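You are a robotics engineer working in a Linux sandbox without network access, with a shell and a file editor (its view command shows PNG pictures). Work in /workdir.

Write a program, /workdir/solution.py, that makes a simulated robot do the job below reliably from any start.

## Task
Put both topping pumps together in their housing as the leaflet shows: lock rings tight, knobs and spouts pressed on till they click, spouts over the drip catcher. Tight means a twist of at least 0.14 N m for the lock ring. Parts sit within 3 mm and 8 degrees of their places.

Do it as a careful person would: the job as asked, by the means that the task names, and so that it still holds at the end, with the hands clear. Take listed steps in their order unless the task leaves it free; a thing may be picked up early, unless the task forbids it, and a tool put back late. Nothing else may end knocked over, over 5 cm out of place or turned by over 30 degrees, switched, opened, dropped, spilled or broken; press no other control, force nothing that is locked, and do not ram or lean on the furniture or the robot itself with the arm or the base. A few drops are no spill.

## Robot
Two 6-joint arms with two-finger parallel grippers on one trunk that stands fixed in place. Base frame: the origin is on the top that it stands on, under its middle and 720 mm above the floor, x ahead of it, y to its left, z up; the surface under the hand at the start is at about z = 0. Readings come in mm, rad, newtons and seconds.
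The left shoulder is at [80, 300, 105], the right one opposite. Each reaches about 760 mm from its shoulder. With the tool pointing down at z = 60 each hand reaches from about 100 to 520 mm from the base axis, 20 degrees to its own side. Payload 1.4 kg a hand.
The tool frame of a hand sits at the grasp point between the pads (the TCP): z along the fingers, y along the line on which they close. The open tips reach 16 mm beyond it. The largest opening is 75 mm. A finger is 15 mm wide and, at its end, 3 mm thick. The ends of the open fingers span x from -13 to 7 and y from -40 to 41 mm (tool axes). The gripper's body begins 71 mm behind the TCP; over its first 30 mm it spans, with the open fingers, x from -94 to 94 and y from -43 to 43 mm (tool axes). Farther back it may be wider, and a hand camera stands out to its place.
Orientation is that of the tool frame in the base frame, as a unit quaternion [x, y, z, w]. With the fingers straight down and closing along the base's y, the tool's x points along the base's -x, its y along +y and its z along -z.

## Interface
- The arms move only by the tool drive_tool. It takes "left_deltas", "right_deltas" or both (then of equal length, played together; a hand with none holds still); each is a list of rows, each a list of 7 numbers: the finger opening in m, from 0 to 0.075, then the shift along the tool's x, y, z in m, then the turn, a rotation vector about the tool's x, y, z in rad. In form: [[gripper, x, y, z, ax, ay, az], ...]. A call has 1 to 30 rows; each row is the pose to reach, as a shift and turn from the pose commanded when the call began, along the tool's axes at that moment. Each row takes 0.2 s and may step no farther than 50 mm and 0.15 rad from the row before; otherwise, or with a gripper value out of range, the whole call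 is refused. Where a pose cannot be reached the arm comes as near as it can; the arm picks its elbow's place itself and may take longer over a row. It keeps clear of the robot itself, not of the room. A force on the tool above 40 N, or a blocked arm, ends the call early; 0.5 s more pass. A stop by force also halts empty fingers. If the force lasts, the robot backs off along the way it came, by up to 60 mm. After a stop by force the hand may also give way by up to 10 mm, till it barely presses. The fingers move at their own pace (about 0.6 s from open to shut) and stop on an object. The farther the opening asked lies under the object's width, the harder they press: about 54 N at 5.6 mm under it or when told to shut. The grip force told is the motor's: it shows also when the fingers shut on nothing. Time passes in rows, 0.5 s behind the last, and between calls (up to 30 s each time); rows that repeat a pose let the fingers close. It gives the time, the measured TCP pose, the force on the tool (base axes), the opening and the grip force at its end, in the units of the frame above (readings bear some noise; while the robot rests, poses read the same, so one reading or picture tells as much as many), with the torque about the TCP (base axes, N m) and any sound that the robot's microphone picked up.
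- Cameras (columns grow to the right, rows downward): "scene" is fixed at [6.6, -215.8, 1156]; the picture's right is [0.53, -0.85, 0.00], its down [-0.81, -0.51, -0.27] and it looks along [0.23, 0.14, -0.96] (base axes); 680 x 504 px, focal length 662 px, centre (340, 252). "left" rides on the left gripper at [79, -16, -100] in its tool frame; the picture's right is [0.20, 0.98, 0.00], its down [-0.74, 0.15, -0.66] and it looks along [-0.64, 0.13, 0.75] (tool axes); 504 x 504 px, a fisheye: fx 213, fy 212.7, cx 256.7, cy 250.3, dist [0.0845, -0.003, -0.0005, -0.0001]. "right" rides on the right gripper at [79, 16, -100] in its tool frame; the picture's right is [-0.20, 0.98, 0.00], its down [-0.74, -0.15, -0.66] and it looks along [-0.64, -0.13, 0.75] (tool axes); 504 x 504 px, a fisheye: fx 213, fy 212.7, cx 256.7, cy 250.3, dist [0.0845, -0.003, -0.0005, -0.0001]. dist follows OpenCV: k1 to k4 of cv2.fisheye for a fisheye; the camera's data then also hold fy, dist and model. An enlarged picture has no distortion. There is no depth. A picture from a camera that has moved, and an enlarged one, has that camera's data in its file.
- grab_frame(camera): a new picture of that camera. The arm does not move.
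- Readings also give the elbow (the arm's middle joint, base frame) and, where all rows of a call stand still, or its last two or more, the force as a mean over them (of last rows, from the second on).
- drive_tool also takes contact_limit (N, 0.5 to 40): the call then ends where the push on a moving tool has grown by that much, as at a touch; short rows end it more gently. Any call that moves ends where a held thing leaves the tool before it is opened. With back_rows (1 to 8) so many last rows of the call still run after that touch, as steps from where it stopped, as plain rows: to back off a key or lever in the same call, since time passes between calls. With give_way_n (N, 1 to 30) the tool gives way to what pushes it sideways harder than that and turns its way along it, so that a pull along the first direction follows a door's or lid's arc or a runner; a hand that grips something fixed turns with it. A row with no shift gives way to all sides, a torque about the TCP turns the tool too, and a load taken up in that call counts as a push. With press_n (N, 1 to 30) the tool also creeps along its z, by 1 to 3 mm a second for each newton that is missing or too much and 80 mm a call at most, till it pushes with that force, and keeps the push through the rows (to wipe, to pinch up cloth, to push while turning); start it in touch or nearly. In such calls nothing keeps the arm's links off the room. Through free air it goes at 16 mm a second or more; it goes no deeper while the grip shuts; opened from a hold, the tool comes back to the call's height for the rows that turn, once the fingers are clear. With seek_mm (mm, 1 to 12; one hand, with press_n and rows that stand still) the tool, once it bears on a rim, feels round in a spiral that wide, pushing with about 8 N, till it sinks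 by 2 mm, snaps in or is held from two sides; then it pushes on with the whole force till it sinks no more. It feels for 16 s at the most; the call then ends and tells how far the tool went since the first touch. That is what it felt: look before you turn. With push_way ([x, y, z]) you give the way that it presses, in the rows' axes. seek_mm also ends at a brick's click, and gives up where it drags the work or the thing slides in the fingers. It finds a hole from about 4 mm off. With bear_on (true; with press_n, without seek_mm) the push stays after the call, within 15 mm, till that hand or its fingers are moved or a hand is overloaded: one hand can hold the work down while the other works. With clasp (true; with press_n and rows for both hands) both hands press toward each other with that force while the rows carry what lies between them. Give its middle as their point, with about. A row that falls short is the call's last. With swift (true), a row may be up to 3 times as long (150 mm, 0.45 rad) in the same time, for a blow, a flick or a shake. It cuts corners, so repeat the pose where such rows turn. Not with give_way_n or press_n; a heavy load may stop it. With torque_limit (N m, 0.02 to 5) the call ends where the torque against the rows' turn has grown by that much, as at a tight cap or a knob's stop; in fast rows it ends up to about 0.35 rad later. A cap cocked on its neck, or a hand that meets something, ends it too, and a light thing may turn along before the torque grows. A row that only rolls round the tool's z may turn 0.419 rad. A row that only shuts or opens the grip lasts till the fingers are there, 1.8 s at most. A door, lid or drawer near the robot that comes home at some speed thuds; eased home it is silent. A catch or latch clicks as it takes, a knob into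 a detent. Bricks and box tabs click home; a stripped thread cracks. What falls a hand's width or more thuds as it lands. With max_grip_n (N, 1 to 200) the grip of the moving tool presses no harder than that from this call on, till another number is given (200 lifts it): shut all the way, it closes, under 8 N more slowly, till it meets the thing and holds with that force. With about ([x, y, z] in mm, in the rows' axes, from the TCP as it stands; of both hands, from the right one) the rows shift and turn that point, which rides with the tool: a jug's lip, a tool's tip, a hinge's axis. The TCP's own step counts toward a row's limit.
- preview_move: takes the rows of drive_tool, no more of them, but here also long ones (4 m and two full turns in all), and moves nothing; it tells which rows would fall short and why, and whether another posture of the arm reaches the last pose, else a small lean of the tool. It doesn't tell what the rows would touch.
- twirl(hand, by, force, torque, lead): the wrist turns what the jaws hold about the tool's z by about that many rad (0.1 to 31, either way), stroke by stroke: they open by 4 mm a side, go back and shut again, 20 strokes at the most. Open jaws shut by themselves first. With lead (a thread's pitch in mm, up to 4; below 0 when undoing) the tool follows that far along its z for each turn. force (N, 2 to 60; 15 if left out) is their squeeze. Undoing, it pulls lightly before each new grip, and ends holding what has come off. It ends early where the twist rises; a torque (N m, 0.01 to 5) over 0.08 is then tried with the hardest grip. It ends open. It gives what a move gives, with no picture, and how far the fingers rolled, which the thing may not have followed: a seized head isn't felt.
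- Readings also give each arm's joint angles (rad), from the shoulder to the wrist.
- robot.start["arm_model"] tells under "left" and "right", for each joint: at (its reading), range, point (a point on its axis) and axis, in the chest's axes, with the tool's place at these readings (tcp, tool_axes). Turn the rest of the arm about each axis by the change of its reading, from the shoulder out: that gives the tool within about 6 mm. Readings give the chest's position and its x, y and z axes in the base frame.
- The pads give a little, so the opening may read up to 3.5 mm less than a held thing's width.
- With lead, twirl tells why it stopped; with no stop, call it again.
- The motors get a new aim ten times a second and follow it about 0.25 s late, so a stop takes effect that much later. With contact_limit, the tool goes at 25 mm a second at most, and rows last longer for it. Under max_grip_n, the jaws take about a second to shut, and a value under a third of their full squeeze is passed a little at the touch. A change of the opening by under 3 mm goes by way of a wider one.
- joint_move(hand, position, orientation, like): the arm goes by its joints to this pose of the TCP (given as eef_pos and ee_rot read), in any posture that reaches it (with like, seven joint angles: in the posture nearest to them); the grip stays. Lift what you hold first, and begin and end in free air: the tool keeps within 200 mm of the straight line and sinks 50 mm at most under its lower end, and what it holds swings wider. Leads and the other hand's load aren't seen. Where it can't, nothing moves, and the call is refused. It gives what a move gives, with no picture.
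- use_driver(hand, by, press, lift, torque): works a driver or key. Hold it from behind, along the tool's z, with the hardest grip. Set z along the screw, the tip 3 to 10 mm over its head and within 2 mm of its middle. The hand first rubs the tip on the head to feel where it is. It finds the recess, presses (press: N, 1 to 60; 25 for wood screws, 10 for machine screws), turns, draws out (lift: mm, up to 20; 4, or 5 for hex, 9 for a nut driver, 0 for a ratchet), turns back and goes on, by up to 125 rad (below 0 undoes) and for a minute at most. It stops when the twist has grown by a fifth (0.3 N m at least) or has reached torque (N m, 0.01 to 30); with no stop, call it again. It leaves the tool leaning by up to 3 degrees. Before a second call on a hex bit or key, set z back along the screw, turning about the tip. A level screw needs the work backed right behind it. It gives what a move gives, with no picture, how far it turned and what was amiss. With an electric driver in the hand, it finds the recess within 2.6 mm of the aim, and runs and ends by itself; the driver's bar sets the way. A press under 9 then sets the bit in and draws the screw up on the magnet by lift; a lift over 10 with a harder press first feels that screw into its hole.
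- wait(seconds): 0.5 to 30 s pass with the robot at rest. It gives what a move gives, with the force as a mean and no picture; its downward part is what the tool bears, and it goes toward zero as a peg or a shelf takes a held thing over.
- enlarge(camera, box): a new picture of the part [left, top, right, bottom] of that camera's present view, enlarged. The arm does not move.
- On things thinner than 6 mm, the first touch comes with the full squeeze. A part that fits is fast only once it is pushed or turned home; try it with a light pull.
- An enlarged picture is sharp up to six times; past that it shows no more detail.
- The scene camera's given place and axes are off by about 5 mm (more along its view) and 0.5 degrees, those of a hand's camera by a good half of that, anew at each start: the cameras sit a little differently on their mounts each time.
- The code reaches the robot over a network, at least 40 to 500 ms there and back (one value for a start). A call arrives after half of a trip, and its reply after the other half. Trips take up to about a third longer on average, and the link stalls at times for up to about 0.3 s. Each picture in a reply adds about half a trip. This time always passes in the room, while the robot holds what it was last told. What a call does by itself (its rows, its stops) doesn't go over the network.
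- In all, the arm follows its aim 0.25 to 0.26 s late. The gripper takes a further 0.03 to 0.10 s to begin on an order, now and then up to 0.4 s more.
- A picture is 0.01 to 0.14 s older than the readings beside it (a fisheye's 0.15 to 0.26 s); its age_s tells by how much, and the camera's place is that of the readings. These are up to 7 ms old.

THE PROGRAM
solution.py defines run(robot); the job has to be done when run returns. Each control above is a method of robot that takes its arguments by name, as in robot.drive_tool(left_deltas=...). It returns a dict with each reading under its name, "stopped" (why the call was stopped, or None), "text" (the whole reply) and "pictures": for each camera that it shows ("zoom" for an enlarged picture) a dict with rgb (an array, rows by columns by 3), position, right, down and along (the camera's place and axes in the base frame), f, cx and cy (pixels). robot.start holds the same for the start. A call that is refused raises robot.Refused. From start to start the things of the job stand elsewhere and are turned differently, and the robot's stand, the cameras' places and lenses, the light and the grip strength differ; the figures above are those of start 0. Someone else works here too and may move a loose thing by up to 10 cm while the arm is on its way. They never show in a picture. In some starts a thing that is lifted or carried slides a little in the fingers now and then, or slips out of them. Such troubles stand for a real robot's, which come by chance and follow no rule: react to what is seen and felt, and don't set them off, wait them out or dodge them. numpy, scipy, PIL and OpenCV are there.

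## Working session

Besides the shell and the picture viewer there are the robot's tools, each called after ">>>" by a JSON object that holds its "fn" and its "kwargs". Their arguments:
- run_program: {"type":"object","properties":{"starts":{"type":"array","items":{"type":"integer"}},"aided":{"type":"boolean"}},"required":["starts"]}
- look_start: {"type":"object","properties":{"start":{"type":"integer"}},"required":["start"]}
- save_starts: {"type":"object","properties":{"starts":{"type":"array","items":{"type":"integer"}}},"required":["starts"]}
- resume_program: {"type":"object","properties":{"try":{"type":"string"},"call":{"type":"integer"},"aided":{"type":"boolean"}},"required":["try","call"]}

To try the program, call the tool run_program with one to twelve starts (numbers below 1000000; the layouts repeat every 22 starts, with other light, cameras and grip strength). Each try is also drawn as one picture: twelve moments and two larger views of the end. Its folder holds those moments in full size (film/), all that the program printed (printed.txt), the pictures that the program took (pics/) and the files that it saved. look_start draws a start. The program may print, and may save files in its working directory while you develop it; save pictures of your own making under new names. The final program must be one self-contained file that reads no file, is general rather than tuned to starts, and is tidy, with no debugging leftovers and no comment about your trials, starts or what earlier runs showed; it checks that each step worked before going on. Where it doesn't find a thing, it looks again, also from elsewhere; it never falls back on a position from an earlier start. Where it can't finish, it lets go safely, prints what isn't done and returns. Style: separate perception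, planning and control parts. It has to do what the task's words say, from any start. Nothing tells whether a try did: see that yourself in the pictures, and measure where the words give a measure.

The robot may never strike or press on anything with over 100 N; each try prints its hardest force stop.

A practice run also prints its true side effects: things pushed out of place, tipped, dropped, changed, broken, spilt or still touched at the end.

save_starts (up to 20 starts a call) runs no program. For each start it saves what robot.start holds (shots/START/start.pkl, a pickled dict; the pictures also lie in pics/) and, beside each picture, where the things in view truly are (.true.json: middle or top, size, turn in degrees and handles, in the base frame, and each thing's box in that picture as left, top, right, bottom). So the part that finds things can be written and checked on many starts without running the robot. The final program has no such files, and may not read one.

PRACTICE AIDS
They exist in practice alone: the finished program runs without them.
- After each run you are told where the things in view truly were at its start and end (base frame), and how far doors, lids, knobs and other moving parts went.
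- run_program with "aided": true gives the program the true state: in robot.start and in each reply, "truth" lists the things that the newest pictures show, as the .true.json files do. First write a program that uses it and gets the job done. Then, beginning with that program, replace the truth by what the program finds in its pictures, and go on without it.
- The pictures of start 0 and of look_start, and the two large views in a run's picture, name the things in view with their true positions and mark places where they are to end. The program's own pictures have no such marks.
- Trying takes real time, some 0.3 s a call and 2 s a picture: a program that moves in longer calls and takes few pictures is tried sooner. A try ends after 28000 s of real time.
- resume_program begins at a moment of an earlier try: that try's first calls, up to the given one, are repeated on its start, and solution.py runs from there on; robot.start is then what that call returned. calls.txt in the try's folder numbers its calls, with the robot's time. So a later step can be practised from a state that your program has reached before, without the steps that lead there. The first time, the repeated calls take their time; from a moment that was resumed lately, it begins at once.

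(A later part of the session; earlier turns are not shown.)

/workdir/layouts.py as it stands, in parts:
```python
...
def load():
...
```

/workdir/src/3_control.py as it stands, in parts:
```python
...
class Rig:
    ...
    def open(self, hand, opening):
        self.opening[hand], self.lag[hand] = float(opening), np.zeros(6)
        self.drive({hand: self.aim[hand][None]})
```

```bash
cd /workdir; cat src/2_planning.py
```

```text
# ======================================================================================================
# PLANNING
# ======================================================================================================

# The arm as balls (x, y, z, radius). Those far from the fingertips are swollen, as their place is less sure.
FINGER = np.array([(x, y, z, r) for z, y, r, xs in [
    (14, 1.5, 2.5, (-4.5, 4.5)), (6, 2, 3, (-12, -4, 4.5)), (-3, 2.7, 4, (-19, -8, 4)), (-13, 4, 6, (-27, -12, 3)),
    (-25, 6, 8.5, (-36, -17, 1)), (-38, 9, 12, (-49, -25, -1)), (-54, 12, 16, (-60, -32, -4)), (-58, 12, 16, (-85,))]
    for x in xs])
PALM = np.array([(x, y, -78, 19) for x in (-82, -56, -31, -6) for y in (-31, 0, 31)] + [(-82, 0, -98, 23)]
                + [(-44, 0, z, 36) for z in (-110, -140, -170)])
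CAMERA = np.array([(86, 17, -108, 26), (55, 13, -113, 18), (28, 10, -116, 18), (2, 7, -119, 18)])
LIMBS = {3: np.array([(-45, 0, 74, 39), (-80, 0, 74, 41), (-45, 0, 30, 42), (0, 0, 0, 46)]),
         2: np.array([(-60, 0, z, 42) for z in (200, 160, 120, 80)] + [(-55, 0, 25, 58), (0, 0, 0, 60)]),
         1: np.array([(0, 0, z, 44) for z in (205, 160, 115, 70)])}
LIMB_BALLS = sum(len(balls) for balls in LIMBS.values())
STAND = np.array([post(53, 0, 35), post(48, 35, 105), post(28, 105, 250, x=-12), post(36, 250, 700, x=-35)]
                 + [solid for y in (-300, 300) for solid in (post(50, 0, 70, 60, y), post(58, 60, 145, 68, y),
                                                             block(25, 95, y - 100, y + 100, 0, 2.5))])
POINTING_DOWN = turn(Y, PI)
STAND_OFF = 55.0   # the hand comes and leaves along its fingers for this far
LIFT = 45.0        # a part is lifted straight up by this much


def opening_for(width):
    return np.minimum(width + 11, FULL_OPENING)


def moved_balls(pose, balls):
    centres = carry(pose, balls[..., :3])
    return np.concatenate([centres, np.broadcast_to(balls[..., 3:], centres.shape[:-1] + (1,))], -1)


def finger_balls(opening):
    finger = FINGER + np.multiply.outer(opening, [[0, 0.5, 0, 0]])
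    return np.concatenate([finger, finger * [1, -1, 1, 1]], -2)


@cache
def outline_balls(kind):
    """Small balls on a thing's outline, to keep it clear while it is carried."""
    rims = SHAPES[kind].hull.reshape(-1, 2, 16, 3)[:, :, ::2]
    rims = np.concatenate([rims + (np.roll(rims, 1, 2) - rims) * t for t in np.arange(6) / 6], 2)
    points = np.concatenate([rims[:, 0] + (rims[:, 1] - rims[:, 0]) * t for t in (0, 1, 0.5, 0.25, 0.75)]).reshape(-1, 3)
    kept = points[:1]
    for point in points:
        if norm(kept - point, axis=1).min() > 5 + SHAPES[kind].radius / 4:
            kept = np.vstack([kept, point])
    return np.c_[kept, np.full(len(kept), 2.0)]


class Space:
    """The room that one arm has: among the things, the robot's stand and the other arm."""
    FAR = 40.0

    def __init__(self, world, hand, other_postures=(), without=(), daring=0.0):
        self.hand, self.model, self.daring = hand, world.cameras[hand], daring
        self.bodies = [(np.eye(4), STAND[i:j]) for i, j in ((0, 4), (4, 7), (7, 10))]
        self.bodies += [(inv(thing.pose), thing.shape.solids) for thing in world.things
                        if not thing.hand and thing not in without]
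        for joints in other_postures:
            balls = Space(world, OTHER[hand]).balls(joints, FULL_OPENING)
            self.bodies.append((np.eye(4), np.array([post(r + 5, z - r - 5, z + r + 5, x, y) for x, y, z, r in balls
                                                     if not 2.5 < r < 16])))

    def balls(self, joints, opening, load=None):
        links = self.model.links(joints)
        groups = [finger_balls(opening), CAMERA * [1, MIRROR[self.hand], 1, 1], PALM]
        if load is not None:
            groups.insert(0, moved_balls(load.in_hand, outline_balls(load.kind)))
        return np.concatenate([moved_balls(links[-1], balls) for balls in groups]
                              + [moved_balls(links[i], balls) for i, balls in LIMBS.items()], -2)

    def gaps(self, balls):
        """For each ball the gap to the nearest obstacle but the table, up to FAR."""
        flat = balls.reshape(-1, 4)
        gap = np.full(len(flat), self.FAR)
        for to_body, solids in self.bodies:
            low, high = (solids[:, :3] - solids[:, 3:6]).min(0), (solids[:, :3] + solids[:, 3:6]).max(0)
            points = to_body[:3, :3] @ flat[:, :3].T + to_body[:3, 3:]
            near = np.flatnonzero(np.maximum(low[:, None] - points, points - high[:, None]).max(0) < flat[:, 3] + gap)
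            gap[near] = np.minimum(gap[near], solid_distance(points.T[near], solids) - flat[near, 3])
        return gap.reshape(balls.shape[:-1])

    def clearances(self, joints, opening, load=None):
        """For each row of joint angles the least gap at the fingertips and the load, and that of all the rest."""
        balls = self.balls(joints, opening, load)
        gap = np.minimum(self.gaps(balls[:, :-2]), balls[:, :-2, Z] - balls[:, :-2, 3])
        small = balls[:, :-2, 3] < 5
        hand, limbs = balls[:, :-LIMB_BALLS], balls[:, -8:]
        apart = np.sqrt(abs((hand[..., None, :3] ** 2).sum(-1) + (limbs[:, None, :, :3] ** 2).sum(-1)
                            - 2 * hand[..., :3] @ np.swapaxes(limbs[..., :3], 1, 2)))
        from_itself = (apart - hand[..., 3:] - limbs[:, None, :, 3]).min((1, 2)) + 5
        return np.where(small, gap, self.FAR).min(1), np.minimum(np.where(small, self.FAR, gap).min(1), from_itself)

    def clearance(self, joints, opening, load=None):
        return np.minimum(*self.clearances(joints, opening, load))

    def rate(self, stages, openings):
        """The cost of each candidate, inf where it fails. Each stage holds one tool pose for each candidate."""
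        strain, solutions = np.zeros(len(openings)), []
        for tools in stages:
            alive = np.flatnonzero(np.isfinite(strain))
            joints = np.zeros((len(strain), 6))
            joints[alive] = found = self.model.solve(tools[alive])
            room = np.nan_to_num(np.minimum(found[:, 2] - 0.45, 1.3 - abs(found[:, 4]))) / 2
            room = np.minimum(room, joint_room(self.hand, found))
            solutions.append(joints)
            room[abs(joints - solutions[0])[alive].max(1) > 1.2] = 0
            strain[alive] = np.maximum(strain[alive], np.where(room > 0.04, 3 * np.exp(-room.clip(0) / 0.08), np.inf))
        gaps = np.full((2, len(strain)), self.FAR)
        for joints in solutions:
            alive = np.flatnonzero(np.isfinite(strain) & (gaps.min(0) > -self.daring))
            if len(alive):
                gaps[:, alive] = np.minimum(gaps[:, alive], self.clearances(joints[alive], openings[alive]))
        crowding = 2 * np.exp(-gaps.clip(-10) / [[1.5], [5]]).sum(0)
        return np.where(gaps.min(0) > -self.daring, strain + crowding, np.inf)

    def access(self, poses, grasps, rise):
        """For each grasp the cost of reaching a part at the best of some poses that look alike, and that pose."""
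        tools = (poses @ grasps["pose"][:, None]).reshape(-1, 4, 4)
        tips = carry(tools, finger_balls(grasps["width"].repeat(len(poses)))[:, [0, 1, len(FINGER), len(FINGER) + 1], :3])
        hopeful = (tools[:, Z, Z] < 0.2) & (tips[..., Z].min(1) > 2.5)
        hopeful[hopeful] = joint_room(self.hand, solve_joints(self.hand, tools[hopeful])) > -0.08
        cost = np.full(len(tools), np.inf)
        tools, openings = tools[hopeful], opening_for(grasps["width"]).repeat(len(poses))[hopeful]
        stages = [tools, shift(z=rise) @ tools, tools @ shift(z=-STAND_OFF), tools @ shift(z=-STAND_OFF / 2),
                  shift(z=rise / 2) @ tools]
        cost[hopeful] = self.rate(stages, openings) + 0.8 * (PI - lean(tools)) ** 2
        cost = cost.reshape(len(grasps), len(poses))
        return cost.min(1), cost.argmin(1)

    def path(self, start, goal, opening, load, random):
        """Joint angles to pass, from start to goal, or None. Edges are checked only when a best way uses them."""
        ends = self.clearance(np.array([start, goal]), opening, load)

        def clear(i, j):
            reach = self.balls(np.linspace(nodes[i], nodes[j], 5), opening, load)
            length = norm(np.diff(reach, axis=0), axis=-1).sum(0).max()
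            t = np.linspace(0, 1, int(length / 14) + 3)
            needed = np.full(len(t), 15.0)
            for node, way in ((i, t), (j, 1 - t)):
                if node < 2:
                    needed = np.minimum(needed, min(ends[node] - 1, 0.7 * ends[node]) + 0.04 * length * way)
            return (self.clearance(nodes[i] + np.outer(t, nodes[j] - nodes[i]), opening, load) > needed).all()

        nodes = np.array([start, goal])
        if clear(0, 1):
            return nodes
        for count, spread in ((60, 0.25), (150, 0.5), (300, 0.9)):
            t = random.uniform(-0.3, 1.3, (count, 1)).clip(0, 1)
            vias = start + t * (goal - start) + random.normal(0, spread, (count, 6)) * random.random((count, 1))
            vias[:, 1] -= random.uniform(0, 2 * spread, count)
            vias = vias.clip(*(JOINT_RANGE[self.hand] + [[0.05], [-0.05]]))
            vias = vias[(self.clearance(vias, opening, load) > 18) & (vias[:, 2] > 0.5) & (abs(vias[:, 4]) < 1.2)
                        & (abs(solve_joints(self.hand, tool_pose(self.hand, vias)) - vias).max(1) < 1e-3)]
            nodes = np.vstack([start, goal, vias])
            apart = norm((nodes[:, None] - nodes) * [1.3, 1.3, 1.1, 1, 1, 1], axis=-1) + 0.15
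            parents, queue, checks = {}, [(0.0, 0.0, 0, 0)], 0
            while queue and checks < 2 * count and 1 not in parents:
                _, so_far, node, parent = heapq.heappop(queue)
                if node in parents:
                    continue
                checks += 1
                if node == 0 or clear(parent, node):
                    parents[node] = parent
                    for after in set(range(len(nodes))) - set(parents):
                        way = so_far + apart[node, after]
                        heapq.heappush(queue, (way + 1.5 * apart[after, 1] - 9 * (after == 1), way, after, node))
            if 1 in parents:
                order = [1]
                while order[0]:
                    order.insert(0, parents[order[0]])
                return nodes[order]
        return None

    def viewpoints(self, point, distances, random, count=1500):
        """Joint angles from which the hand's camera sees a point past the fingers, and the camera's places."""
        ways = (turn(Z, random.uniform(-PI, PI, count)) @ turn(Y, PI - np.arccos(random.uniform(0.3, 1, count)))
                @ turn(Z, random.uniform(-PI, PI, count)))
        cameras = (shift(*point) @ ways @ shift(z=-random.uniform(*distances, count))
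                   @ turn(Y, random.uniform(-0.4, 0.4, count)) @ turn(X, -random.uniform(0.35, 0.65, count)))
        joints = self.model.solve(cameras @ inv(self.model.mount))
        good = (joint_room(self.hand, joints) > 0.05) & (joints[:, 2] > 0.55) & (abs(joints[:, 4]) < 1.15)
        good[good] = self.clearance(joints[good], FULL_OPENING) > 25
        return joints[good], cameras[good, :3, 3]

    def sight(self, cameras, point):
        """For each camera's place, how free its line of sight to the point is: the least gap, as an angle."""
        ways = np.arange(30, 400, 12)
        spots = point + unit(cameras - point)[:, None] * ways[:, None]
        return (self.gaps(np.concatenate([spots, 0 * spots[..., :1]], -1)) / ways.clip(0, 130)).min(1)


@dataclass
class Handling:
    """How a kind of part is gripped."""
    grips: list      # each: poses in the part (the fingers close along y and may tilt about it), width, cost
    backs: tuple     # how far the TCP may stay behind such a point
    squeeze: float   # N
    weight: float    # N


def round_about(point, count):
    return shift(*point) @ turn(Z, np.arange(count) * 2 * PI / count)


ACROSS = turn(Z, PI / 2)
KNOB = Handling([(shift(z=18), 36, 0)], (0, 4, 8, 11), 50, 0.2)
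HANDLING = {
    "jar": Handling([(shift(0, y, 86) @ ACROSS, 58, abs(y) / 40) for y in (-30, 0, 30)]
                    + [(round_about((28, y, 88), 2) @ ACROSS, 2.2, 1.5 + abs(y) / 40) for y in (-25, 0, 25)]
                    + [(round_about((0, 54, 88), 2), 2.2, 2.5)], (0,), 35, 0.8),
    "body": Handling([(round_about((0, 0, 104), 16), 33.5, 0)]
                     + [(round_about((0, y, 89), 2) @ ACROSS, 62, 1.5) for y in (-45, -14, 20)], (1, 6), 50, 2.0),
    "ball": Handling([(shift(z=8), 16, 0)], (9, 10.5, 12, 13.3), 20, 0.15),
    "spring": Handling([(shift(z=z), 23.5, (58 - z) / 30) for z in (58, 45)], (0, 7, 11), 20, 0.1),
    "plunger": Handling([(shift(z=z), 10, (70 - z) / 30) for z in (70, 55)], (0, 11, 14, 17), 35, 0.4),
    "ring": Handling([(shift(z=9), 46, 0)], (4, 7, 10, 13), 35, 0.2),
    "brown knob": KNOB,
    "red knob": KNOB,
    "spout": Handling([(round_about((0, 0, 19), 12), 17, 0), (round_about((0, 0, 36), 12), 12, 0.2),
                       (round_about((0, -16, 48.3), 2) @ ACROSS, 12, 0.5)]
                      + [(shift(0, -25, 48.3) @ turn(Y, roll) @ round_about((0, 0, 0), 2) @ ACROSS, 12, 1)
                         for roll in (-1.67, -1.2, 1.2, 1.67)], (2, 11, 14, 17), 54, 0.5),
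    "catcher": Handling([(shift(z=12) @ ACROSS, 39, 0)]
                        + [(shift(x, 0, 12), 52, abs(x) / 50) for x in (-78, -40, 0, 40, 78)]
                        + [(shift(x, y, 14), 2, 1 + abs(x) / 50) for x in (-46, -9, 9, 46) for y in (-25, 25)],
                        (6, 9, 12), 35, 0.6),
}
GRASP = np.dtype([("pose", float, (4, 4)), ("width", float), ("cost", float)])


@cache
def grasps_for(kind):
    """All tool poses, in the part's frame, at which only the pads meet it."""
    handling, found = HANDLING[kind], []
    tilts = np.radians([0, 10, 20, 30, 38, 45, 52, 60, 75, 90, 105, 120, 128, 135, 142, 150, 165, 180])
    tilts = np.zeros(1) if kind == "ball" else np.r_[tilts, -tilts[1:-1]]
    for frames, width, cost in handling.grips:
        balls = np.vstack([finger_balls(width + 9), PALM, CAMERA * [1, 0, 1, 1.2]])
        balls = np.vstack([balls - (0, 0, way, 0) for way in (0, 12, 25, 40)])
        for back in handling.backs:
            for tool in (frames.reshape(-1, 1, 4, 4) @ turn(Y, tilts) @ POINTING_DOWN @ shift(z=-back)).reshape(-1, 4, 4):
                if (solid_distance(carry(tool, balls[:, :3]), SHAPES[kind].solids) > balls[:, 3]).all():
                    found.append((tool, width, cost + (back / 13) ** 3))
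    return np.array(found, GRASP)


@cache
def alike(kind):
    """The turns that leave a part looking the same."""
    shape = SHAPES[kind]
    turns = round_about((0, 0, 0), shape.symmetry or 24)
    tilts = {"ball": np.radians([0, -12, 12, -25, 25, -37, 37, -50]), "spring": np.array([0, PI])}.get(kind, np.zeros(1))
    middle = shift(z=shape.middle[Z])
    return (turns[:, None] @ middle @ turn(Y, tilts) @ inv(middle)).reshape(-1, 4, 4)


@dataclass(eq=False)
class Place:
    """Where a part is let go: on the table, or on the thing that it is fitted to."""
    offset: np.ndarray
    rise: float = LIFT   # it comes straight down from this far above
    base: Thing = None
    cost: float = 0.0

    @property
    def pose(self):
        return self.base.pose @ self.offset if self.base else self.offset


@dataclass
class Move:
    """One hand takes a part and lets go of it at a place."""
    part: Thing
    hand: str
    grasp: np.void
    start_turn: np.ndarray   # which of the poses that look alike is meant, where it lies
    place: Place
    end_turn: np.ndarray     # and at the place

    @property
    def take(self):
        return self.part.pose @ self.start_turn @ self.grasp["pose"]

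    @property
    def give(self):
        return self.place.pose @ self.end_turn @ (inv(self.part.in_hand) if self.part.hand else self.grasp["pose"])


class Route:
    """The ways to bring one part to one of its places, setting it down for a new grip where need be."""
    MOVE_COST = 4.0

    def __init__(self, world, part, places, daring):
        self.world, self.part, self.goals = world, part, len(places)
        self.spaces = [Space(world, hand, without=[part], daring=daring) for hand in HANDS]
        self.grasps = grasps_for(part.kind)
        if part.hand:
            self.grasps = np.append(self.grasps, np.array([(inv(part.in_hand), part.width, 0)], GRASP))
        self.places, self.costs, self.turns = [], [], []
        for place in [Place(part.pose), *places]:
            self.add(place)
        if part.hand:
            self.costs[0][:], self.turns[0][:] = np.inf, 0
            self.costs[0][HANDS.index(part.hand), -1] = 0
        for pose in part.failed_grasps:
            apart = to_step(inv(pose) @ self.grasps["pose"]) / [8, 8, 8, 0.4, 0.4, 0.4]
            for costs in self.costs[bool(part.hand):]:
                costs += 2 * np.exp(-(apart ** 2).sum(1))

    def add(self, place, useful=None):
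        costs, turns = np.full((2, len(self.grasps)), np.inf), np.zeros((2, len(self.grasps)), int)
        for i, space in enumerate(self.spaces):
            some = slice(None) if useful is None else useful[i]
            costs[i, some], turns[i, some] = space.access(place.pose @ alike(self.part.kind), self.grasps[some], place.rise)
        self.places.append(place)
        self.costs.append(costs + place.cost + self.grasps["cost"] / 2)
        self.turns.append(turns)

    def add_set_downs(self, count, random, all_grasps):
        """Adds free spots on the table or a board; unless all_grasps, only for the grasps of the two ends."""
        useful = None if all_grasps else np.isfinite(self.costs[:1 + self.goals]).any(0)
        shape, space = self.part.shape, self.spaces[0]
        centre = np.median([thing.middle[Y] for thing in self.world.things if thing.shape.flat])
        for _ in range(150 * count):
            up = shape.rests[random.integers(len(shape.rests)) * (random.random() < 0.7)]
            if up[Z] < self.part.pose[Z, Z] - 0.6 and up[Z] < shape.rests[0, Z]:
                continue
            spot = random.uniform([110, -150], [500, 150]) + [0, random.choice([0, 0, centre, self.part.middle[Y]])]
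            pose = shift(*spot) @ turn(Z, random.uniform(-PI, PI)) @ levelling(up) @ shift(*-shape.middle)
            hull = carry(pose, shape.hull)
            foot = hull[hull[:, Z] < hull[:, Z].min() + 12]
            floor = self.world.floor(np.vstack([foot + (x, y, 0) for x in (-10, 10) for y in (-10, 10)]))
            pose = shift(z=floor[0] - hull[:, Z].min()) @ pose
            outline = moved_balls(pose, outline_balls(self.part.kind))
            outline[:, Z] = outline[:, Z].clip(floor[0] + 16)
            if np.ptp(floor) == 0 and floor[0] < 20 and abs(spot[Y] - centre) < 430 and space.gaps(outline).min() > 13:
                self.add(Place(pose, cost=1.5 * (shape.symmetry == 0 and abs(up[Z]) < 0.5)), useful)
                count -= 1
            if not count:
                break

    def best(self):
        """For each goal the cost of the cheapest way there, and the place to go to first."""
        costs = np.array(self.costs).reshape(len(self.costs), -1)
        edges = np.array([(row + costs).min(1) for row in costs]) + self.MOVE_COST
        edges[1:1 + self.goals] = np.inf
        total, first = edges[0], np.arange(len(edges))
        for _ in range(3):
            through = total[:, None] + edges
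            first = np.where(through.min(0) < total, first[through.argmin(0)], first)
            total = np.minimum(total, through.min(0))
        return total[1:1 + self.goals], first[1:1 + self.goals]

    def move_to(self, index):
        hand, grasp = np.unravel_index(np.argmin(self.costs[0] + self.costs[index]), self.costs[0].shape)
        start, end = alike(self.part.kind)[[self.turns[0][hand, grasp], self.turns[index][hand, grasp]]]
        return Move(self.part, HANDS[hand], self.grasps[grasp], start, self.places[index], end)


def plan_move(world, parts, places, random, daring):
    """The first move of the cheapest way to bring one of the parts to one of the places, or None."""
    routes = [Route(world, part, places, daring) for part in parts]
    for effort, good_enough in enumerate((12, 15, 17, 20, 24, 28, 34, 60)):
        for route in routes * (effort > 0):
            route.add_set_downs(10, random, all_grasps=effort > 3)
        totals, firsts = map(np.array, zip(*[route.best() for route in routes]))
        left_over = totals[::-1, ::-1].clip(0, 16) if totals.shape == (2, 2) else 0
        part, place = np.unravel_index(np.argmin(1.1 * totals + left_over), totals.shape)
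        if totals[part, place] < good_enough:
            return routes[part].move_to(firsts[part, place])
    return None


def plan_set_down(world, part, random):
    """A move that puts the held part down anywhere safe, or None."""
    route = Route(world, part, [], 2.0)
    route.add_set_downs(40, random, all_grasps=False)
    costs = [np.inf] + [(route.costs[0] + costs).min() for costs in route.costs[1:]]
    return route.move_to(np.argmin(costs)) if np.isfinite(min(costs)) else None


def plan_watch(world, hand, now, worker_postures, point, random):
    """Postures, the best first, in which the idle hand is out of the way and sees a point from the side.

    The last of the worker's postures is the one that it has when it is watched."""
    space, worker = Space(world, hand, worker_postures), world.cameras[OTHER[hand]]
    joints, cameras = space.viewpoints(point, (200, 520), random)
    camera_now = space.model.links(now)[-1] @ space.model.mount
    aim = unit(carry(inv(camera_now), point[None]))[0]
    if aim[Y] < -0.2 and aim[Z] > 0.68 and space.clearance(now[None], FULL_OPENING)[0] > 25:
        joints, cameras = np.vstack([joints, now]), np.vstack([cameras, camera_now[:3, 3]])
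    ways = unit(cameras - point)
    workers_way = unit((worker.links(worker_postures[-1])[-1] @ worker.mount)[:3, 3] - point)
    free = Space(world, hand, worker_postures[-1:]).sight(cameras, point)
    effort = norm(joints - now, axis=1)
    cost = (norm(cameras - point, axis=1) / 300 + 3 * (ways @ workers_way) ** 2 + 4 * (ways[:, Z] - 0.5) ** 2
            - 6 * free.clip(-0.4, 0.25) + 0.25 * effort + 0.8 * (effort > 0)
            - space.clearance(joints, FULL_OPENING) / 25)
    return joints[np.argsort(cost)[:4]]
```

```bash
cd /workdir; cat src/3_control.py src/4_task.py
```

```text
# ======================================================================================================
# CONTROL
# ======================================================================================================

class Setback(Exception):
    """A step didn't go as planned; it can be planned anew."""


class Rig:
    """The calls to the robot, in joint angles as they are read."""

    def __init__(self, robot):
        self.robot, self.reading = robot, robot.start
        self.aim = {hand: self.joints(hand) for hand in HANDS}   # what the motors were last told
        self.lag = {hand: np.zeros(6) for hand in HANDS}         # how far a loaded arm stays behind that
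        self.opening = dict.fromkeys(HANDS, FULL_OPENING)

    def joints(self, hand):
        return mirrored(hand, np.delete(self.reading[f"{hand}_joint angles"], 2) - [0, 0, 0, 0, PI / 2, 0])

    def width(self, hand):
        return self.reading[f"{hand}_width"]

    def force(self, hand):
        return np.array(self.reading.get(f"{hand}_mean force", self.reading[f"{hand}_ft_force"]))

    def torque(self, hand):
        return np.array(self.reading[f"{hand}_ft_torque"])

    def heard(self, sound):
        return sound in self.reading["text"]

    def mount(self, hand):
        return inv(tool_pose(hand, self.joints(hand))) @ camera_pose(self.robot.start["pictures"][hand])

    def picture(self, camera, box=None):
        reply = self.robot.enlarge(camera=camera, box=box) if box else self.robot.grab_frame(camera=camera)
        return reply["pictures"]["zoom" if box else camera]

    def box_around(self, camera, point, size):
        """The part of a camera's view that shows so many mm around a point in its axes, or None."""
        picture = self.robot.start["pictures"][camera]
        if not in_picture(picture, point, 8):
            return None
        half = np.clip(size / 2 * picture["f"] / norm(point), 42, 125)
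        centre = pixels_of(picture, point).clip(half, np.array(picture["rgb"].shape[1::-1]) - half)
        return np.r_[centre - half, centre + half].astype(int).tolist()

    def drive(self, rows, **options):
        """Takes the hands through rows of joint angles. Gives why they were stopped, or None."""
        for at in range(0, len(next(iter(rows.values()))), 30):
            for hand, joints in rows.items():
                steps = to_step(inv(tool_pose(hand, self.aim[hand])) @ tool_pose(hand, joints[at:at + 30]))
                openings = np.full(len(steps), self.opening[hand])
                options[f"{hand}_deltas"] = np.c_[openings / 1000, steps[:, :3] / 1000, steps[:, 3:]].tolist()
            try:
                self.reading = self.robot.drive_tool(**options)
            except self.robot.Refused as refusal:
                raise Setback(f"a move was refused: {refusal}") from refusal
            stopped = self.reading["stopped"]
            for hand, joints in rows.items():
                self.aim[hand] = self.joints(hand) if stopped else joints[at:at + 30][-1]
            if stopped:
                return stopped
        return None

    def follow(self, paths, speed, rest=0, **options):
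        """Drives along paths of joint angles at so many mm a second, easing in and out, then rests some rows."""
        ways = {}
        for hand, path in paths.items():
            path = np.vstack([self.aim[hand], path])
            fine = np.vstack([np.linspace(a, b, 20) for a, b in zip(path, path[1:])])
            tools = tool_pose(hand, fine)
            steps = to_step(inv(tools[:-1]) @ tools[1:])
            lengths = np.maximum(norm(steps[:, :3], axis=1), 320 * norm(steps[:, 3:], axis=1))
            ways[hand] = fine, np.r_[0, np.cumsum(lengths + 1e-9)]
        count = int(max(way[-1] for _, way in ways.values()) / (0.2 * speed)) + 2
        share = np.r_[np.arange(0.5, count - 1), count - 1, [count - 1] * rest] / (count - 1)
        return self.drive({hand: np.array([np.interp(share * way[-1], way, angles) for angles in fine.T]).T
                           for hand, (fine, way) in ways.items()}, **options)

    def move(self, paths, speed, weight=0.0, free=True):
        """Moves along paths, making up for a load's weight. Unless free, the hand may end in touch."""
        lift = {hand: joint_give(hand, np.array(path), weight * UP) for hand, path in paths.items()}
        stopped = self.follow({hand: path + lift[hand] + self.lag[hand] for hand, path in paths.items()}, speed, rest=1)
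        if stopped:
            raise Setback(stopped)
        for hand in paths if free else ():
            behind = self.aim[hand] - lift[hand][-1] - self.joints(hand)
            if weight:
                self.lag[hand] += 0.7 * (behind.clip(-0.06, 0.06) - self.lag[hand])
            else:
                self.aim[hand] = self.aim[hand] - 0.7 * behind

    def push(self, hand, joints, force, speed=40, **options):
        """Aims so that the hand, standing at these joint angles, presses straight down with this force."""
        return self.follow({hand: joints + joint_give(hand, joints, -force * UP)}, speed, rest=2, **options)

    def grip(self, hand, squeeze):
        self.opening[hand] = 0.0
        self.drive({hand: self.aim[hand][None]}, max_grip_n=squeeze)
        return self.width(hand)

    def relax(self, hand):
        """Stops pressing, so that the hand won't spring when it lets go."""
        self.lag[hand] = np.zeros(6)
        self.follow({hand: self.joints(hand)}, 80)

    def open(self, hand, opening):
        self.opening[hand], self.lag[hand] = float(opening), np.zeros(6)
        self.drive({hand: self.aim[hand][None]})


# ======================================================================================================
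# TASK
# ======================================================================================================

ASIDE = [-1.5, 0.0, 1.0, 1.45, 0.0, 0.0]
SURVEY = SURVEY_POSES


class Handler:
    """Looking, taking and letting go."""

    def __init__(self, robot):
        self.rig = Rig(robot)
        self.world = World({hand: self.rig.mount(hand) for hand in HANDS})
        self.random = np.random.default_rng(1)

    @property
    def held(self):
        return next((thing for thing in self.world.things if thing.hand), None)

    def load(self, hand):
        return self.held if self.held and self.held.hand == hand else None

    def tool(self, hand):
        return self.world.cameras[hand].links(self.rig.joints(hand))[-1]

    def joints_for(self, hand, tools):
        joints = self.world.cameras[hand].solve(tools)
        if (joint_room(hand, joints) < -0.02).any():
            raise Setback("the place is out of reach")
        return joints

    # ---- Moving

    def travel(self, hand, goal):
        """Goes to a posture round all that is in the way. Tells whether there was a way."""
        start, load = self.rig.joints(hand), self.load(hand)
        if abs(goal - start).max() < 0.01:
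            return True
        space = Space(self.world, hand, [self.rig.joints(OTHER[hand])])
        path = space.path(start, goal, load.width if load else self.rig.opening[hand], load, self.random)
        if path is not None:
            self.rig.move({hand: path[1:]}, 170 if load else 220, HANDLING[load.kind].weight if load else 0.0)
        return path is not None

    def travel_to(self, hand, tool):
        goal, other = self.joints_for(hand, tool), OTHER[hand]
        if not (self.travel(hand, goal) or self.travel(other, mirrored(other, ASIDE)) and self.travel(hand, goal)):
            raise Setback("there is no clear way")

    def reach(self, hand, *tools, speed=80, free=True):
        """Goes through tool poses in straight lines."""
        line, load = [self.tool(hand)], self.load(hand)
        for tool in tools:
            line += list(nudged(line[-1], np.outer(np.arange(1, 9) / 8, step_between(line[-1], tool))))
        weight = HANDLING[load.kind].weight if load else 0.0
        self.rig.move({hand: self.joints_for(hand, np.array(line[1:]))}, speed, weight, free)

    def back_off(self, hand):
        """Leaves along the fingers, or lifts a held part, as far as the arm can."""
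        tool, model = self.tool(hand), self.world.cameras[hand]
        for way in (STAND_OFF, 35, 15):
            away = shift(z=way) @ tool if self.load(hand) else tool @ shift(z=-way)
            if joint_room(hand, model.solve(away)) > 0:
                return self.reach(hand, away)

    # ---- Looking

    def view(self, camera, box=None):
        picture = self.rig.picture(camera, box)
        if camera == "scene":
            return self.world.add_view(camera, picture)
        opening = None if self.rig.opening[camera] < 15 else self.rig.width(camera)
        return self.world.add_view(camera, picture, self.rig.joints(camera), opening)

    def close_up(self, camera, point):
        """A list with an enlarged view of a point, if the camera has it in sight."""
        if camera == "scene":
            pose = camera_pose(self.rig.robot.start["pictures"][camera])
        else:
            pose = self.tool(camera) @ self.world.cameras[camera].mount
        box = self.rig.box_around(camera, carry(inv(pose), point[None])[0], 270)
        return [self.view(camera, box)] if box else []

    def look(self, hand, point=None):
        """Takes the hand's view and, of a point, those of the other cameras too, and updates the world."""
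        self.world.remember(keep=5)
        views = [] if point is None else self.close_up("scene", point) + self.close_up(OTHER[hand], point)
        views.append(self.view(hand))
        self.world.adjust()
        if part := self.held:
            tool = self.tool(part.hand)
            part.pose = tool @ part.in_hand
            self.world.follow(part, views, gripped(tool, part.in_hand))
            part.in_hand = inv(tool) @ part.pose
        if self.world.revise(views):
            self.world.adjust()
        return views

    def scan(self):
        """The scene camera's view of the table, in enlarged tiles."""
        picture = self.rig.robot.start["pictures"]["scene"]
        table = np.mgrid[-40:621:60, -800:641:60, 0:101:100].reshape(3, -1).T
        pixels = pixels_of(picture, carry(inv(camera_pose(picture)), table))
        size = np.array(picture["rgb"].shape[1::-1])
        corners = [size * (x, y) for x in (0, 0.32, 0.64) for y in (0, 0.32, 0.64)]
        return [self.view("scene", np.r_[corner, corner + 0.36 * size].astype(int).tolist()) for corner in corners
                if (abs(pixels - corner - 0.18 * size) < 0.16 * size).all(1).any()]

    def survey(self):
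        """Finds the things and calibrates the arms, from postures above everything on the table."""
        world, rig = self.world, self.rig
        rig.move({hand: [np.r_[rig.joints(hand)[0], 0.1, 1.1, 1.45, 0, rig.joints(hand)[5]], mirrored(hand, ASIDE)]
                  for hand in HANDS}, 200)
        world.discover(self.scan())
        world.adjust()
        for posture in SURVEY:
            rig.move({hand: [mirrored(hand, posture)] for hand in HANDS}, 220)
            for hand in HANDS:
                self.view(hand)
            world.adjust()
            world.discover(world.views, [kind for kind, shape in SHAPES.items() if shape.flat])
        for _ in range(2):
            for view in world.views:
                world.register(view)
            world.adjust(4)
            for thing in [thing for thing in world.things if not thing.shape.flat]:
                world.forget(thing)
            world.discover(world.views)
            world.adjust(4)

    def inspect(self, point):
        """Looks at a point with a free hand, from a new side."""
        for hand in sorted(HANDS, key=lambda hand: norm(point - SHOULDER[hand])):
            if self.load(hand):
                continue
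            space = Space(self.world, hand, [self.rig.joints(OTHER[hand])])
            joints, cameras = space.viewpoints(point, (190, 330), self.random)
            before = [unit(view.pose[:3, 3] - point) for view in self.world.views if view.covers(point)]
            sameness = np.max([unit(cameras - point) @ way for way in before + [-UP]], axis=0)
            for goal in joints[np.argsort(sameness - 5 * space.sight(cameras, point).clip(-0.3, 0.15))[:3]]:
                if self.travel(hand, goal):
                    return self.look(hand, point)
        return []

    def search(self, kind, near=None):
        """Looks for a missing thing: near a point first, then all over the table. Tells whether it was found."""
        grid = np.mgrid[80:541:230, -690:571:210, 10:11].reshape(3, -1).T
        points = [] if near is None else [near] + list(near + self.random.normal(0, [40, 40, 0], (2, 3)))
        known = len(self.world.all(kind))
        for point in points + [None] + list(self.random.permutation(grid)) + [None]:
            views = self.scan() if point is None else self.inspect(point)
            if views:
                self.world.discover(views)
            if len(self.world.all(kind)) > known:
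                return True
        return False

    def post_watcher(self, hand, tools, point):
        """Sets the other hand where it sees a point and leaves room for this one's tool poses."""
        other = OTHER[hand]
        postures = [self.rig.joints(hand), *self.joints_for(hand, np.array(tools))]
        choices = plan_watch(self.world, other, self.rig.joints(other), postures, point, self.random)
        any(self.travel(other, goal) for goal in [*choices, mirrored(other, ASIDE)])

    # ---- Taking and letting go

    def take(self, move):
        part, hand, planned, width = move.part, move.hand, move.take, move.grasp["width"]
        self.rig.opening[hand] = float(opening_for(width))
        self.travel_to(hand, planned @ shift(z=-STAND_OFF))
        views = self.look(hand)
        if support_for(part, views) < 0.4:
            views = self.inspect(part.middle)
            if support_for(part, views) < 0.4:
                self.world.forget(part)
                self.search(part.kind, part.middle)
            raise Setback(f"the {part.kind} wasn't seen where it had been")
        for _ in range(3):
            if not close_to(move.take, planned, 7, 0.15):
                raise Setback(f"the {part.kind} doesn't lie as planned")
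            self.reach(hand, move.take @ shift(z=0.8 * (inv(move.take) @ self.tool(hand))[Z, 3]), move.take, free=False)
            self.look(hand)
            if close_to(self.tool(hand), move.take, 2, 0.05):
                break
        self.world.remember()
        part.failed_grasps.append(move.grasp["pose"])
        if not close_to(self.tool(hand), move.take, 5, 0.1):
            raise Setback(f"the fingers didn't get round the {part.kind}")
        part.width = self.rig.grip(hand, HANDLING[part.kind].squeeze)
        if not max(0.4, width - 5) < part.width < width + 5.5:
            self.rig.open(hand, opening_for(width))
            raise Setback(f"the fingers missed the {part.kind}")
        part.failed_grasps.pop()
        self.world.loosen(part)
        part.hand, part.in_hand, part.fitted = hand, inv(move.grasp["pose"]), False
        self.reach(hand, shift(z=LIFT) @ self.tool(hand))

    def let_go(self, part):
        hand = part.hand
        self.world.remember()
        self.rig.relax(hand)
        part.pose, part.hand = self.tool(hand) @ part.in_hand, None
        self.rig.open(hand, opening_for(part.width))
        self.world.loosen(part)
        self.back_off(hand)

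    def align(self, move, height, aside=lambda: np.eye(4)):
        """Brings the held part, by sight, right over its place. Gives the tool pose that does so best."""
        part, hand = move.part, move.hand
        for _ in range(4):
            self.look(hand, move.place.pose[:3, 3] + (height + ENTRY_HEIGHTS.get((part.kind, height), 0)) * UP)
            if not close_to(inv(part.in_hand), move.grasp["pose"], 6, 0.15):
                raise Setback(f"the {part.kind} slid in the fingers")
            wanted = shift(z=height) @ aside() @ move.give
            if close_to(part.pose, wanted @ part.in_hand, 2.2, 0.035):
                break
            if not close_to(self.tool(hand), wanted, 25, 0.3):
                raise Setback("the place has moved")
            self.reach(hand, wanted)
        return wanted

    def set_down(self, move):
        self.travel_to(move.hand, shift(z=LIFT) @ move.give)
        self.reach(move.hand, self.align(move, LIFT), shift(z=-2.5) @ move.give, speed=50, free=False)
        self.let_go(move.part)
        self.look(move.hand, move.part.middle)


def close_to(pose, other, distance, angle):
    step = step_between(pose, other)
    return norm(step[:3]) < distance and norm(step[3:]) < angle


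ENTRY_HEIGHTS = {("body", 18): 85}


@dataclass
class Step:
    """One step of the leaflet."""
    kind: str
    base: str            # the kind of thing that the part goes into or onto
    seat: tuple          # its place there; x is mirrored for the left pump
    stops: tuple         # heights above that place at which it is lined up
    drop: float = 0.0    # the height at which it is let go
    sides: tuple = (-1, 1)


STEPS = [
    Step("jar", "housing", (52, 32.4, 10.6), (82,)),
    Step("body", "jar", (0, 16, 12), (108, 18)),
    Step("ball", "body", (0, 0, 6), (118,), drop=108),
    Step("spring", "body", (0, 0, 20), (104,), drop=72),
    Step("plunger", "body", (0, 0, 90), (33,)),
    Step("ring", "body", (0, 0, 100.5), (80, 24)),
    Step("brown knob", "plunger", (0, 0, 72), (20,), sides=(-1,)),
    Step("red knob", "plunger", (0, 0, 72), (20,), sides=(1,)),
    Step("spout", "body", (0, -54.3, 91.4), (19,)),
    Step("catcher", "housing", (0, -67.5, 6.2), (14,), sides=(0,)),
]


class Assembly(Handler):
    """The leaflet's steps."""
    PATIENCE = 12   # setbacks for each part

    def __init__(self, robot):
        super().__init__(robot)
        self.fitted = {}   # (kind, side) -> the part

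    def open_sides(self, step):
        return [side for side in step.sides if (step.kind, side) not in self.fitted]

    def place(self, step, side):
        base = self.fitted.get((step.base, side)) or self.world.all(step.base)[0]
        x, y, z = step.seat
        return Place(shift(side * x, y, z + step.drop), step.stops[0] - step.drop, base)

    def assemble(self):
        self.survey()
        for kind in self.world.missing():
            self.search(kind)
        for step in STEPS:
            while self.open_sides(step):
                self.fit_one(step)

    def fit_one(self, step):
        """Goes on until one more part of this step is in its place."""
        sides, setbacks = self.open_sides(step), 0
        while self.open_sides(step) == sides:
            try:
                setbacks += 0.5
                if setbacks > self.PATIENCE:
                    break
                self.make_move(step, sides, daring=min(setbacks // 2, 3))
            except Setback as setback:
                print(f"{step.kind}: {setback}")
                setbacks += 0.5
                self.recover()
        else:
            return
        raise Setback(f"the {step.kind} couldn't be put in its place")

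    def make_move(self, step, sides, daring):
        for kind in (step.base, step.kind):
            if not [thing for thing in self.world.all(kind) if kind == step.base or not thing.fitted]:
                if not self.search(kind):
                    raise Setback(f"the {kind} wasn't found")
        parts = [self.held] if self.held else [part for part in self.world.all(step.kind) if not part.fitted]
        places = {self.place(step, side): side for side in sides}
        move = plan_move(self.world, parts, list(places), self.random, daring)
        if not move:
            self.inspect(parts[self.random.integers(len(parts))].middle)
            raise Setback("no grasp was found")
        tools = [move.take] * (not self.held) + [move.give, shift(z=move.place.rise) @ move.give]
        self.post_watcher(move.hand, tools, move.place.pose[:3, 3] + move.place.rise * UP)
        if not self.held:
            self.take(move)
        if move.place not in places:
            return self.set_down(move)
        self.put_in(step, move, places[move.place])
        self.fitted[step.kind, places[move.place]] = move.part

    def put_in(self, step, move, side):
        part, hand = move.part, move.hand
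        self.travel_to(hand, shift(z=move.place.rise) @ move.give)
        aside = lambda: np.eye(4)
        for i, stop in enumerate(step.stops):
            over = self.align(move, stop - step.drop, aside)
            if i + 1 < len(step.stops):
                self.lower(hand, over, shift(z=step.stops[i + 1] - step.drop) @ move.give)
        if "knob" in step.kind or step.kind == "spout":
            self.press_home(move, over)
        elif step.kind == "ring":
            self.screw_on(move, over)
        else:
            self.lower(hand, over, shift(z=0 if step.drop else -2) @ move.give)
        self.let_go(part)
        self.check_seat(step, move)

    def lower(self, hand, over, goal):
        """Lowers the held part; where it catches, it is eased round a little until it goes on."""
        self.reach(hand, over, goal, speed=40, free=False)
        for radius in (3, 6, None):
            tool = self.tool(hand)
            if tool[Z, 3] < goal[Z, 3] + 4.5:
                return
            if radius:
                centre = shift(z=max(0, tool[Z, 3] - goal[Z, 3] - 8)) @ goal
                circle = radius * turn(Z, np.arange(7) * PI / 3)[:, :3, X]
                self.reach(hand, *(shift(*circle.T) @ centre), centre, goal, speed=20, free=False)
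        self.held.failed_grasps.append(inv(self.held.in_hand))
        self.reach(hand, over)
        raise Setback("it didn't go in")

    def check_seat(self, step, move):
        """Looks whether the part sits where it should."""
        part, world = move.part, self.world
        for thing in world.things:
            if thing.fitted:
                world.loosen(thing, spread=SEATED)
        world.loosen(world.all("housing")[0])
        seat = shift(z=-step.drop) @ move.place.pose
        world.loosen(part, seat, SEATED)
        part.fitted = True
        self.look(move.hand, seat[:3, 3] + part.shape.marks[0, Z] * UP)

    def recover(self):
        """Gets clear after a setback, and looks for a part that has slipped."""
        part = self.held
        if part and self.rig.width(part.hand) < 0.4 * part.width:
            hand, part.hand = part.hand, None
            self.world.forget(part)
            self.rig.open(hand, FULL_OPENING)
            self.search(part.kind, self.tool(hand)[:3, 3] * [1, 1, 0.1])
        for hand in HANDS:
            if Space(self.world, hand).clearance(self.rig.joints(hand)[None], self.rig.width(hand))[0] < 8:
                self.back_off(hand)

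    def finish(self):
        """Sets down what is held and takes both hands away."""
        if self.held and (move := plan_set_down(self.world, self.held, self.random)):
            self.set_down(move)
        for hand in HANDS * 2:
            self.travel(hand, mirrored(hand, ASIDE))


def run(robot):
    job = Assembly(robot)
    try:
        job.assemble()
    except Setback as setback:
        print(f"Stopped: {setback}.")
    job.finish()
    left = [f"{step.kind} ({len(job.open_sides(step))})" for step in STEPS if job.open_sides(step)]
    print("Not done: " + ", ".join(left) if left else "Both pumps are put together.")
```

View /workdir/start0/pics/000_scene.png

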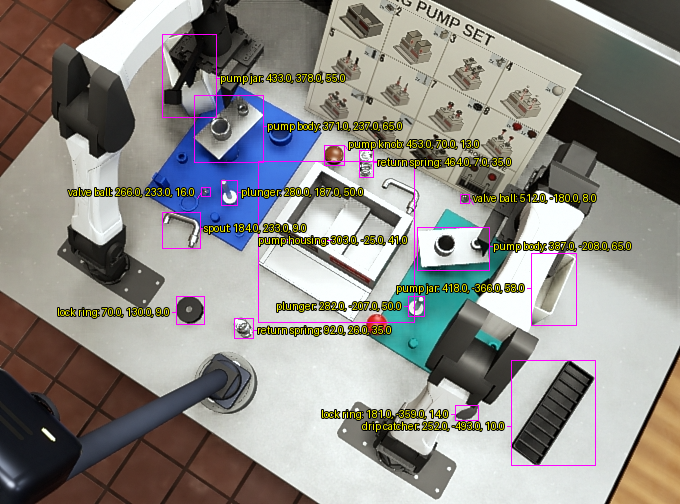

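```bash
cd /workdir; cat build.py; cat layouts.py; python3 - <<'E'
import json,glob
for f in sorted(glob.glob('shots/0/pics/*.true.json'))[:1]:
    print(f); 
    d=json.load(open(f))
    print(type(d), d if not isinstance(d,list) else '')
    if isinstance(d,list):
        for t in d: print(t)
E
ls runs; ls shots/0/pics
```

```text
"build.py [weights.npy] -> sol.py (whole program)"
import sys,glob,lzma,base64,os,numpy as np,textwrap
if len(sys.argv)>1:
    import nn
    out=b'';P=nn.split(np.load(sys.argv[1]));del P[24];k=float(sys.argv[2]) if len(sys.argv)>2 else 7
    for i,(w,b) in enumerate(P):
        fine=k*(5 if i in(0,23,24,25) else 2.5 if i in(1,2,3,20,21,22) else 1);s=np.maximum(np.sqrt((w*w).mean(0))/fine,abs(w).max(0)/127).astype('<f4')+1e-12
        out+=s.tobytes()+b.astype('<f4').tobytes()+np.round(w/s).astype('i1').tobytes()
    t=base64.b64encode(lzma.compress(out,filters=[dict(id=lzma.FILTER_LZMA2,preset=9,lc=0,lp=0,pb=0,dict_size=1<<20)])).decode()
    open('/workdir/weights.txt','w').write('# The detector\'s weights, layer by layer: scales and biases as floats, then the weights as bytes.\nWEIGHTS = """\n'+'\n'.join(t[i:i+120] for i in range(0,len(t),120))+'\n"""\n')
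s=''.join(open(f).read() for f in sorted(glob.glob('/workdir/src/*.py')))+open('/workdir/weights.txt').read()
open('/workdir/sol.py','w').write(s);print('sol.py',len(s))
import json,glob,numpy as np,os,pickle
def load():
    L={}
    for d in glob.glob('/workdir/shots/*'):
        i=int(d.split('/')[-1])
        for f in glob.glob(d+'/pics/*.true.json'):
            for t in json.load(open(f))['things']:
                l=L.setdefault(i%22,[])
                if not any(t['name']==u['name'] and np.linalg.norm(np.subtract(t['centre'],u['centre']))<12 for u in l): l.append(t)
    return L
if __name__=='__main__':
    L=load()
    sh={'pump housing':'H','drip catcher':'C','pump jar':'J','pump body':'B','valve ball':'o','return spring':'S','plunger':'P','lock ring':'R','pump knob':'K','spout':'T'}
    for i in sorted(L):
        l=sorted(L[i],key=lambda t:list(sh).index(t['name']) if t['name'] in sh else 99)
        s=pickle.load(open(f'shots/{i if i!=2 else 24}/start.pkl','rb'))
        print(i,len(l),' '.join(f"{sh.get(t['name'],t['name'])}({t['centre'][0]:.0f},{t['centre'][1]:.0f},{t['centre'][2]:.0f}"+(f" y{t['yaw']:.0f}" if t['name'] in('pump housing',) else '')+(f" T{t['tilt']}" if t['tilt'] and t['name']!='valve ball' else '')+')' for t in l), '|',np.round(s['left_eef_pos']),np.round(s['right_eef_pos']))
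shots/0/pics/000_left.true.json
<class 'dict'> {'time_s': 0.0, 'things': [{'name': 'pump housing', 'centre': [303.0, -25.0, 41.0], 'size': [200.0, 198.0, 82.0], 'yaw': -90.0, 'tilt': 0, 'foot_top_z': [0.0, 82.0], 'box': [-5, 4, 127, 189]}, {'name': 'drip catcher', 'centre': [252.0, -493.0, 10.0], 'size': [180.0, 52.0, 19.0], 'yaw': 175.0, 'tilt': 0, 'foot_top_z': [0.0, 19.0]}, {'name': 'pump jar', 'centre': [433.0, 378.0, 55.0], 'size': [58.0, 110.0, 100.0], 'yaw': -41.0, 'tilt': 5, 'foot_top_z': [0.0, 110.0], 'box': [270, 168, 386, 303]}, {'name': 'pump body', 'centre': [371.0, 237.0, 65.0], 'size': [62.0, 114.0, 114.0], 'yaw': 81.0, 'tilt': 0, 'foot_top_z': [8.0, 122.0], 'box': [119, 46, 253, 246]}, {'name': 'valve ball', 'centre': [266.0, 233.0, 16.0], 'size': [16.0, 16.0, 16.0], 'yaw': 166.0, 'tilt': 0, 'foot_top_z': [8.0, 24.0], 'box': [203, 15, 226, 36]}, {'name': 'return spring', 'centre': [464.0, 7.0, 35.0], 'size': [24.0, 23.0, 70.0], 'yaw': 168.0, 'tilt': 0, 'foot_top_z': [0.0, 70.0], 'box': [7, 186, 57, 229]}, {'name': 'plunger', 'centre': [280.0, 187.0, 50.0], 'size': [25.0, 25.0, 84.0], 'yaw': -2.0, 'tilt': 0, 'foot_top_z': [8.0, 92.0], 'box': [77, -11, 192, 77]}, {'name': 'pump jar', 'centre': [418.0, -366.0, 58.0], 'size': [58.0, 110.0, 100.0], 'yaw': 95.0, 'tilt': 0, 'foot_top_z': [8.0, 108.0]}, {'name': 'pump body', 'centre': [387.0, -208.0, 65.0], 'size': [62.0, 114.0, 114.0], 'yaw': 36.0, 'tilt': 0, 'foot_top_z': [8.0, 122.0]}, {'name': 'valve ball', 'centre': [512.0, -180.0, 8.0], 'size': [16.0, 16.0, 16.0], 'yaw': 3.0, 'tilt': 141, 'foot_top_z': [-4.0, 20.0], 'box': [-8, 209, -6, 217]}, {'name': 'return spring', 'centre': [92.0, 26.0, 35.0], 'size': [24.0, 23.0, 70.0], 'yaw': 139.0, 'tilt': 0, 'foot_top_z': [0.0, 70.0]}, {'name': 'plunger', 'centre':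 [282.0, -207.0, 50.0], 'size': [25.0, 25.0, 84.0], 'yaw': 14.0, 'tilt': 0, 'foot_top_z': [8.0, 92.0]}, {'name': 'lock ring', 'centre': [70.0, 130.0, 9.0], 'size': [47.0, 47.0, 18.0], 'yaw': -173.0, 'tilt': 0, 'foot_top_z': [0.0, 18.0]}, {'name': 'pump knob', 'centre': [453.0, 70.0, 13.0], 'size': [36.0, 36.0, 26.0], 'yaw': -1.0, 'tilt': 0, 'foot_top_z': [0.0, 26.0], 'box': [57, 180, 87, 214]}, {'name': 'spout', 'centre': [184.0, 233.0, 9.0], 'size': [17.0, 79.0, 55.0], 'yaw': 167.0, 'tilt': 78, 'foot_top_z': [-9.0, 27.0]}, {'name': 'lock ring', 'centre': [181.0, -359.0, 14.0], 'size': [47.0, 47.0, 18.0], 'yaw': 76.0, 'tilt': 12, 'foot_top_z': [-1.0, 28.0]}]}
003_start9
004_start0
004_start1
004_start3
004_start4
005_start11
005_start12
005_start15
005_start18
005_start19
005_start21
005_start29
005_start30
005_start35
005_start38
005_start6
005_start9
006_start0
006_start12
006_start20
006_start35
007_start12
007_start23
007_start3
007_start9
008_start1
008_start10
008_start14
008_start7
009_start0
010_start0
000_left.json
000_left.png
000_left.true.json
000_right.json
000_right.png
000_right.true.json
000_scene.json
000_scene.png
000_scene.true.json
```

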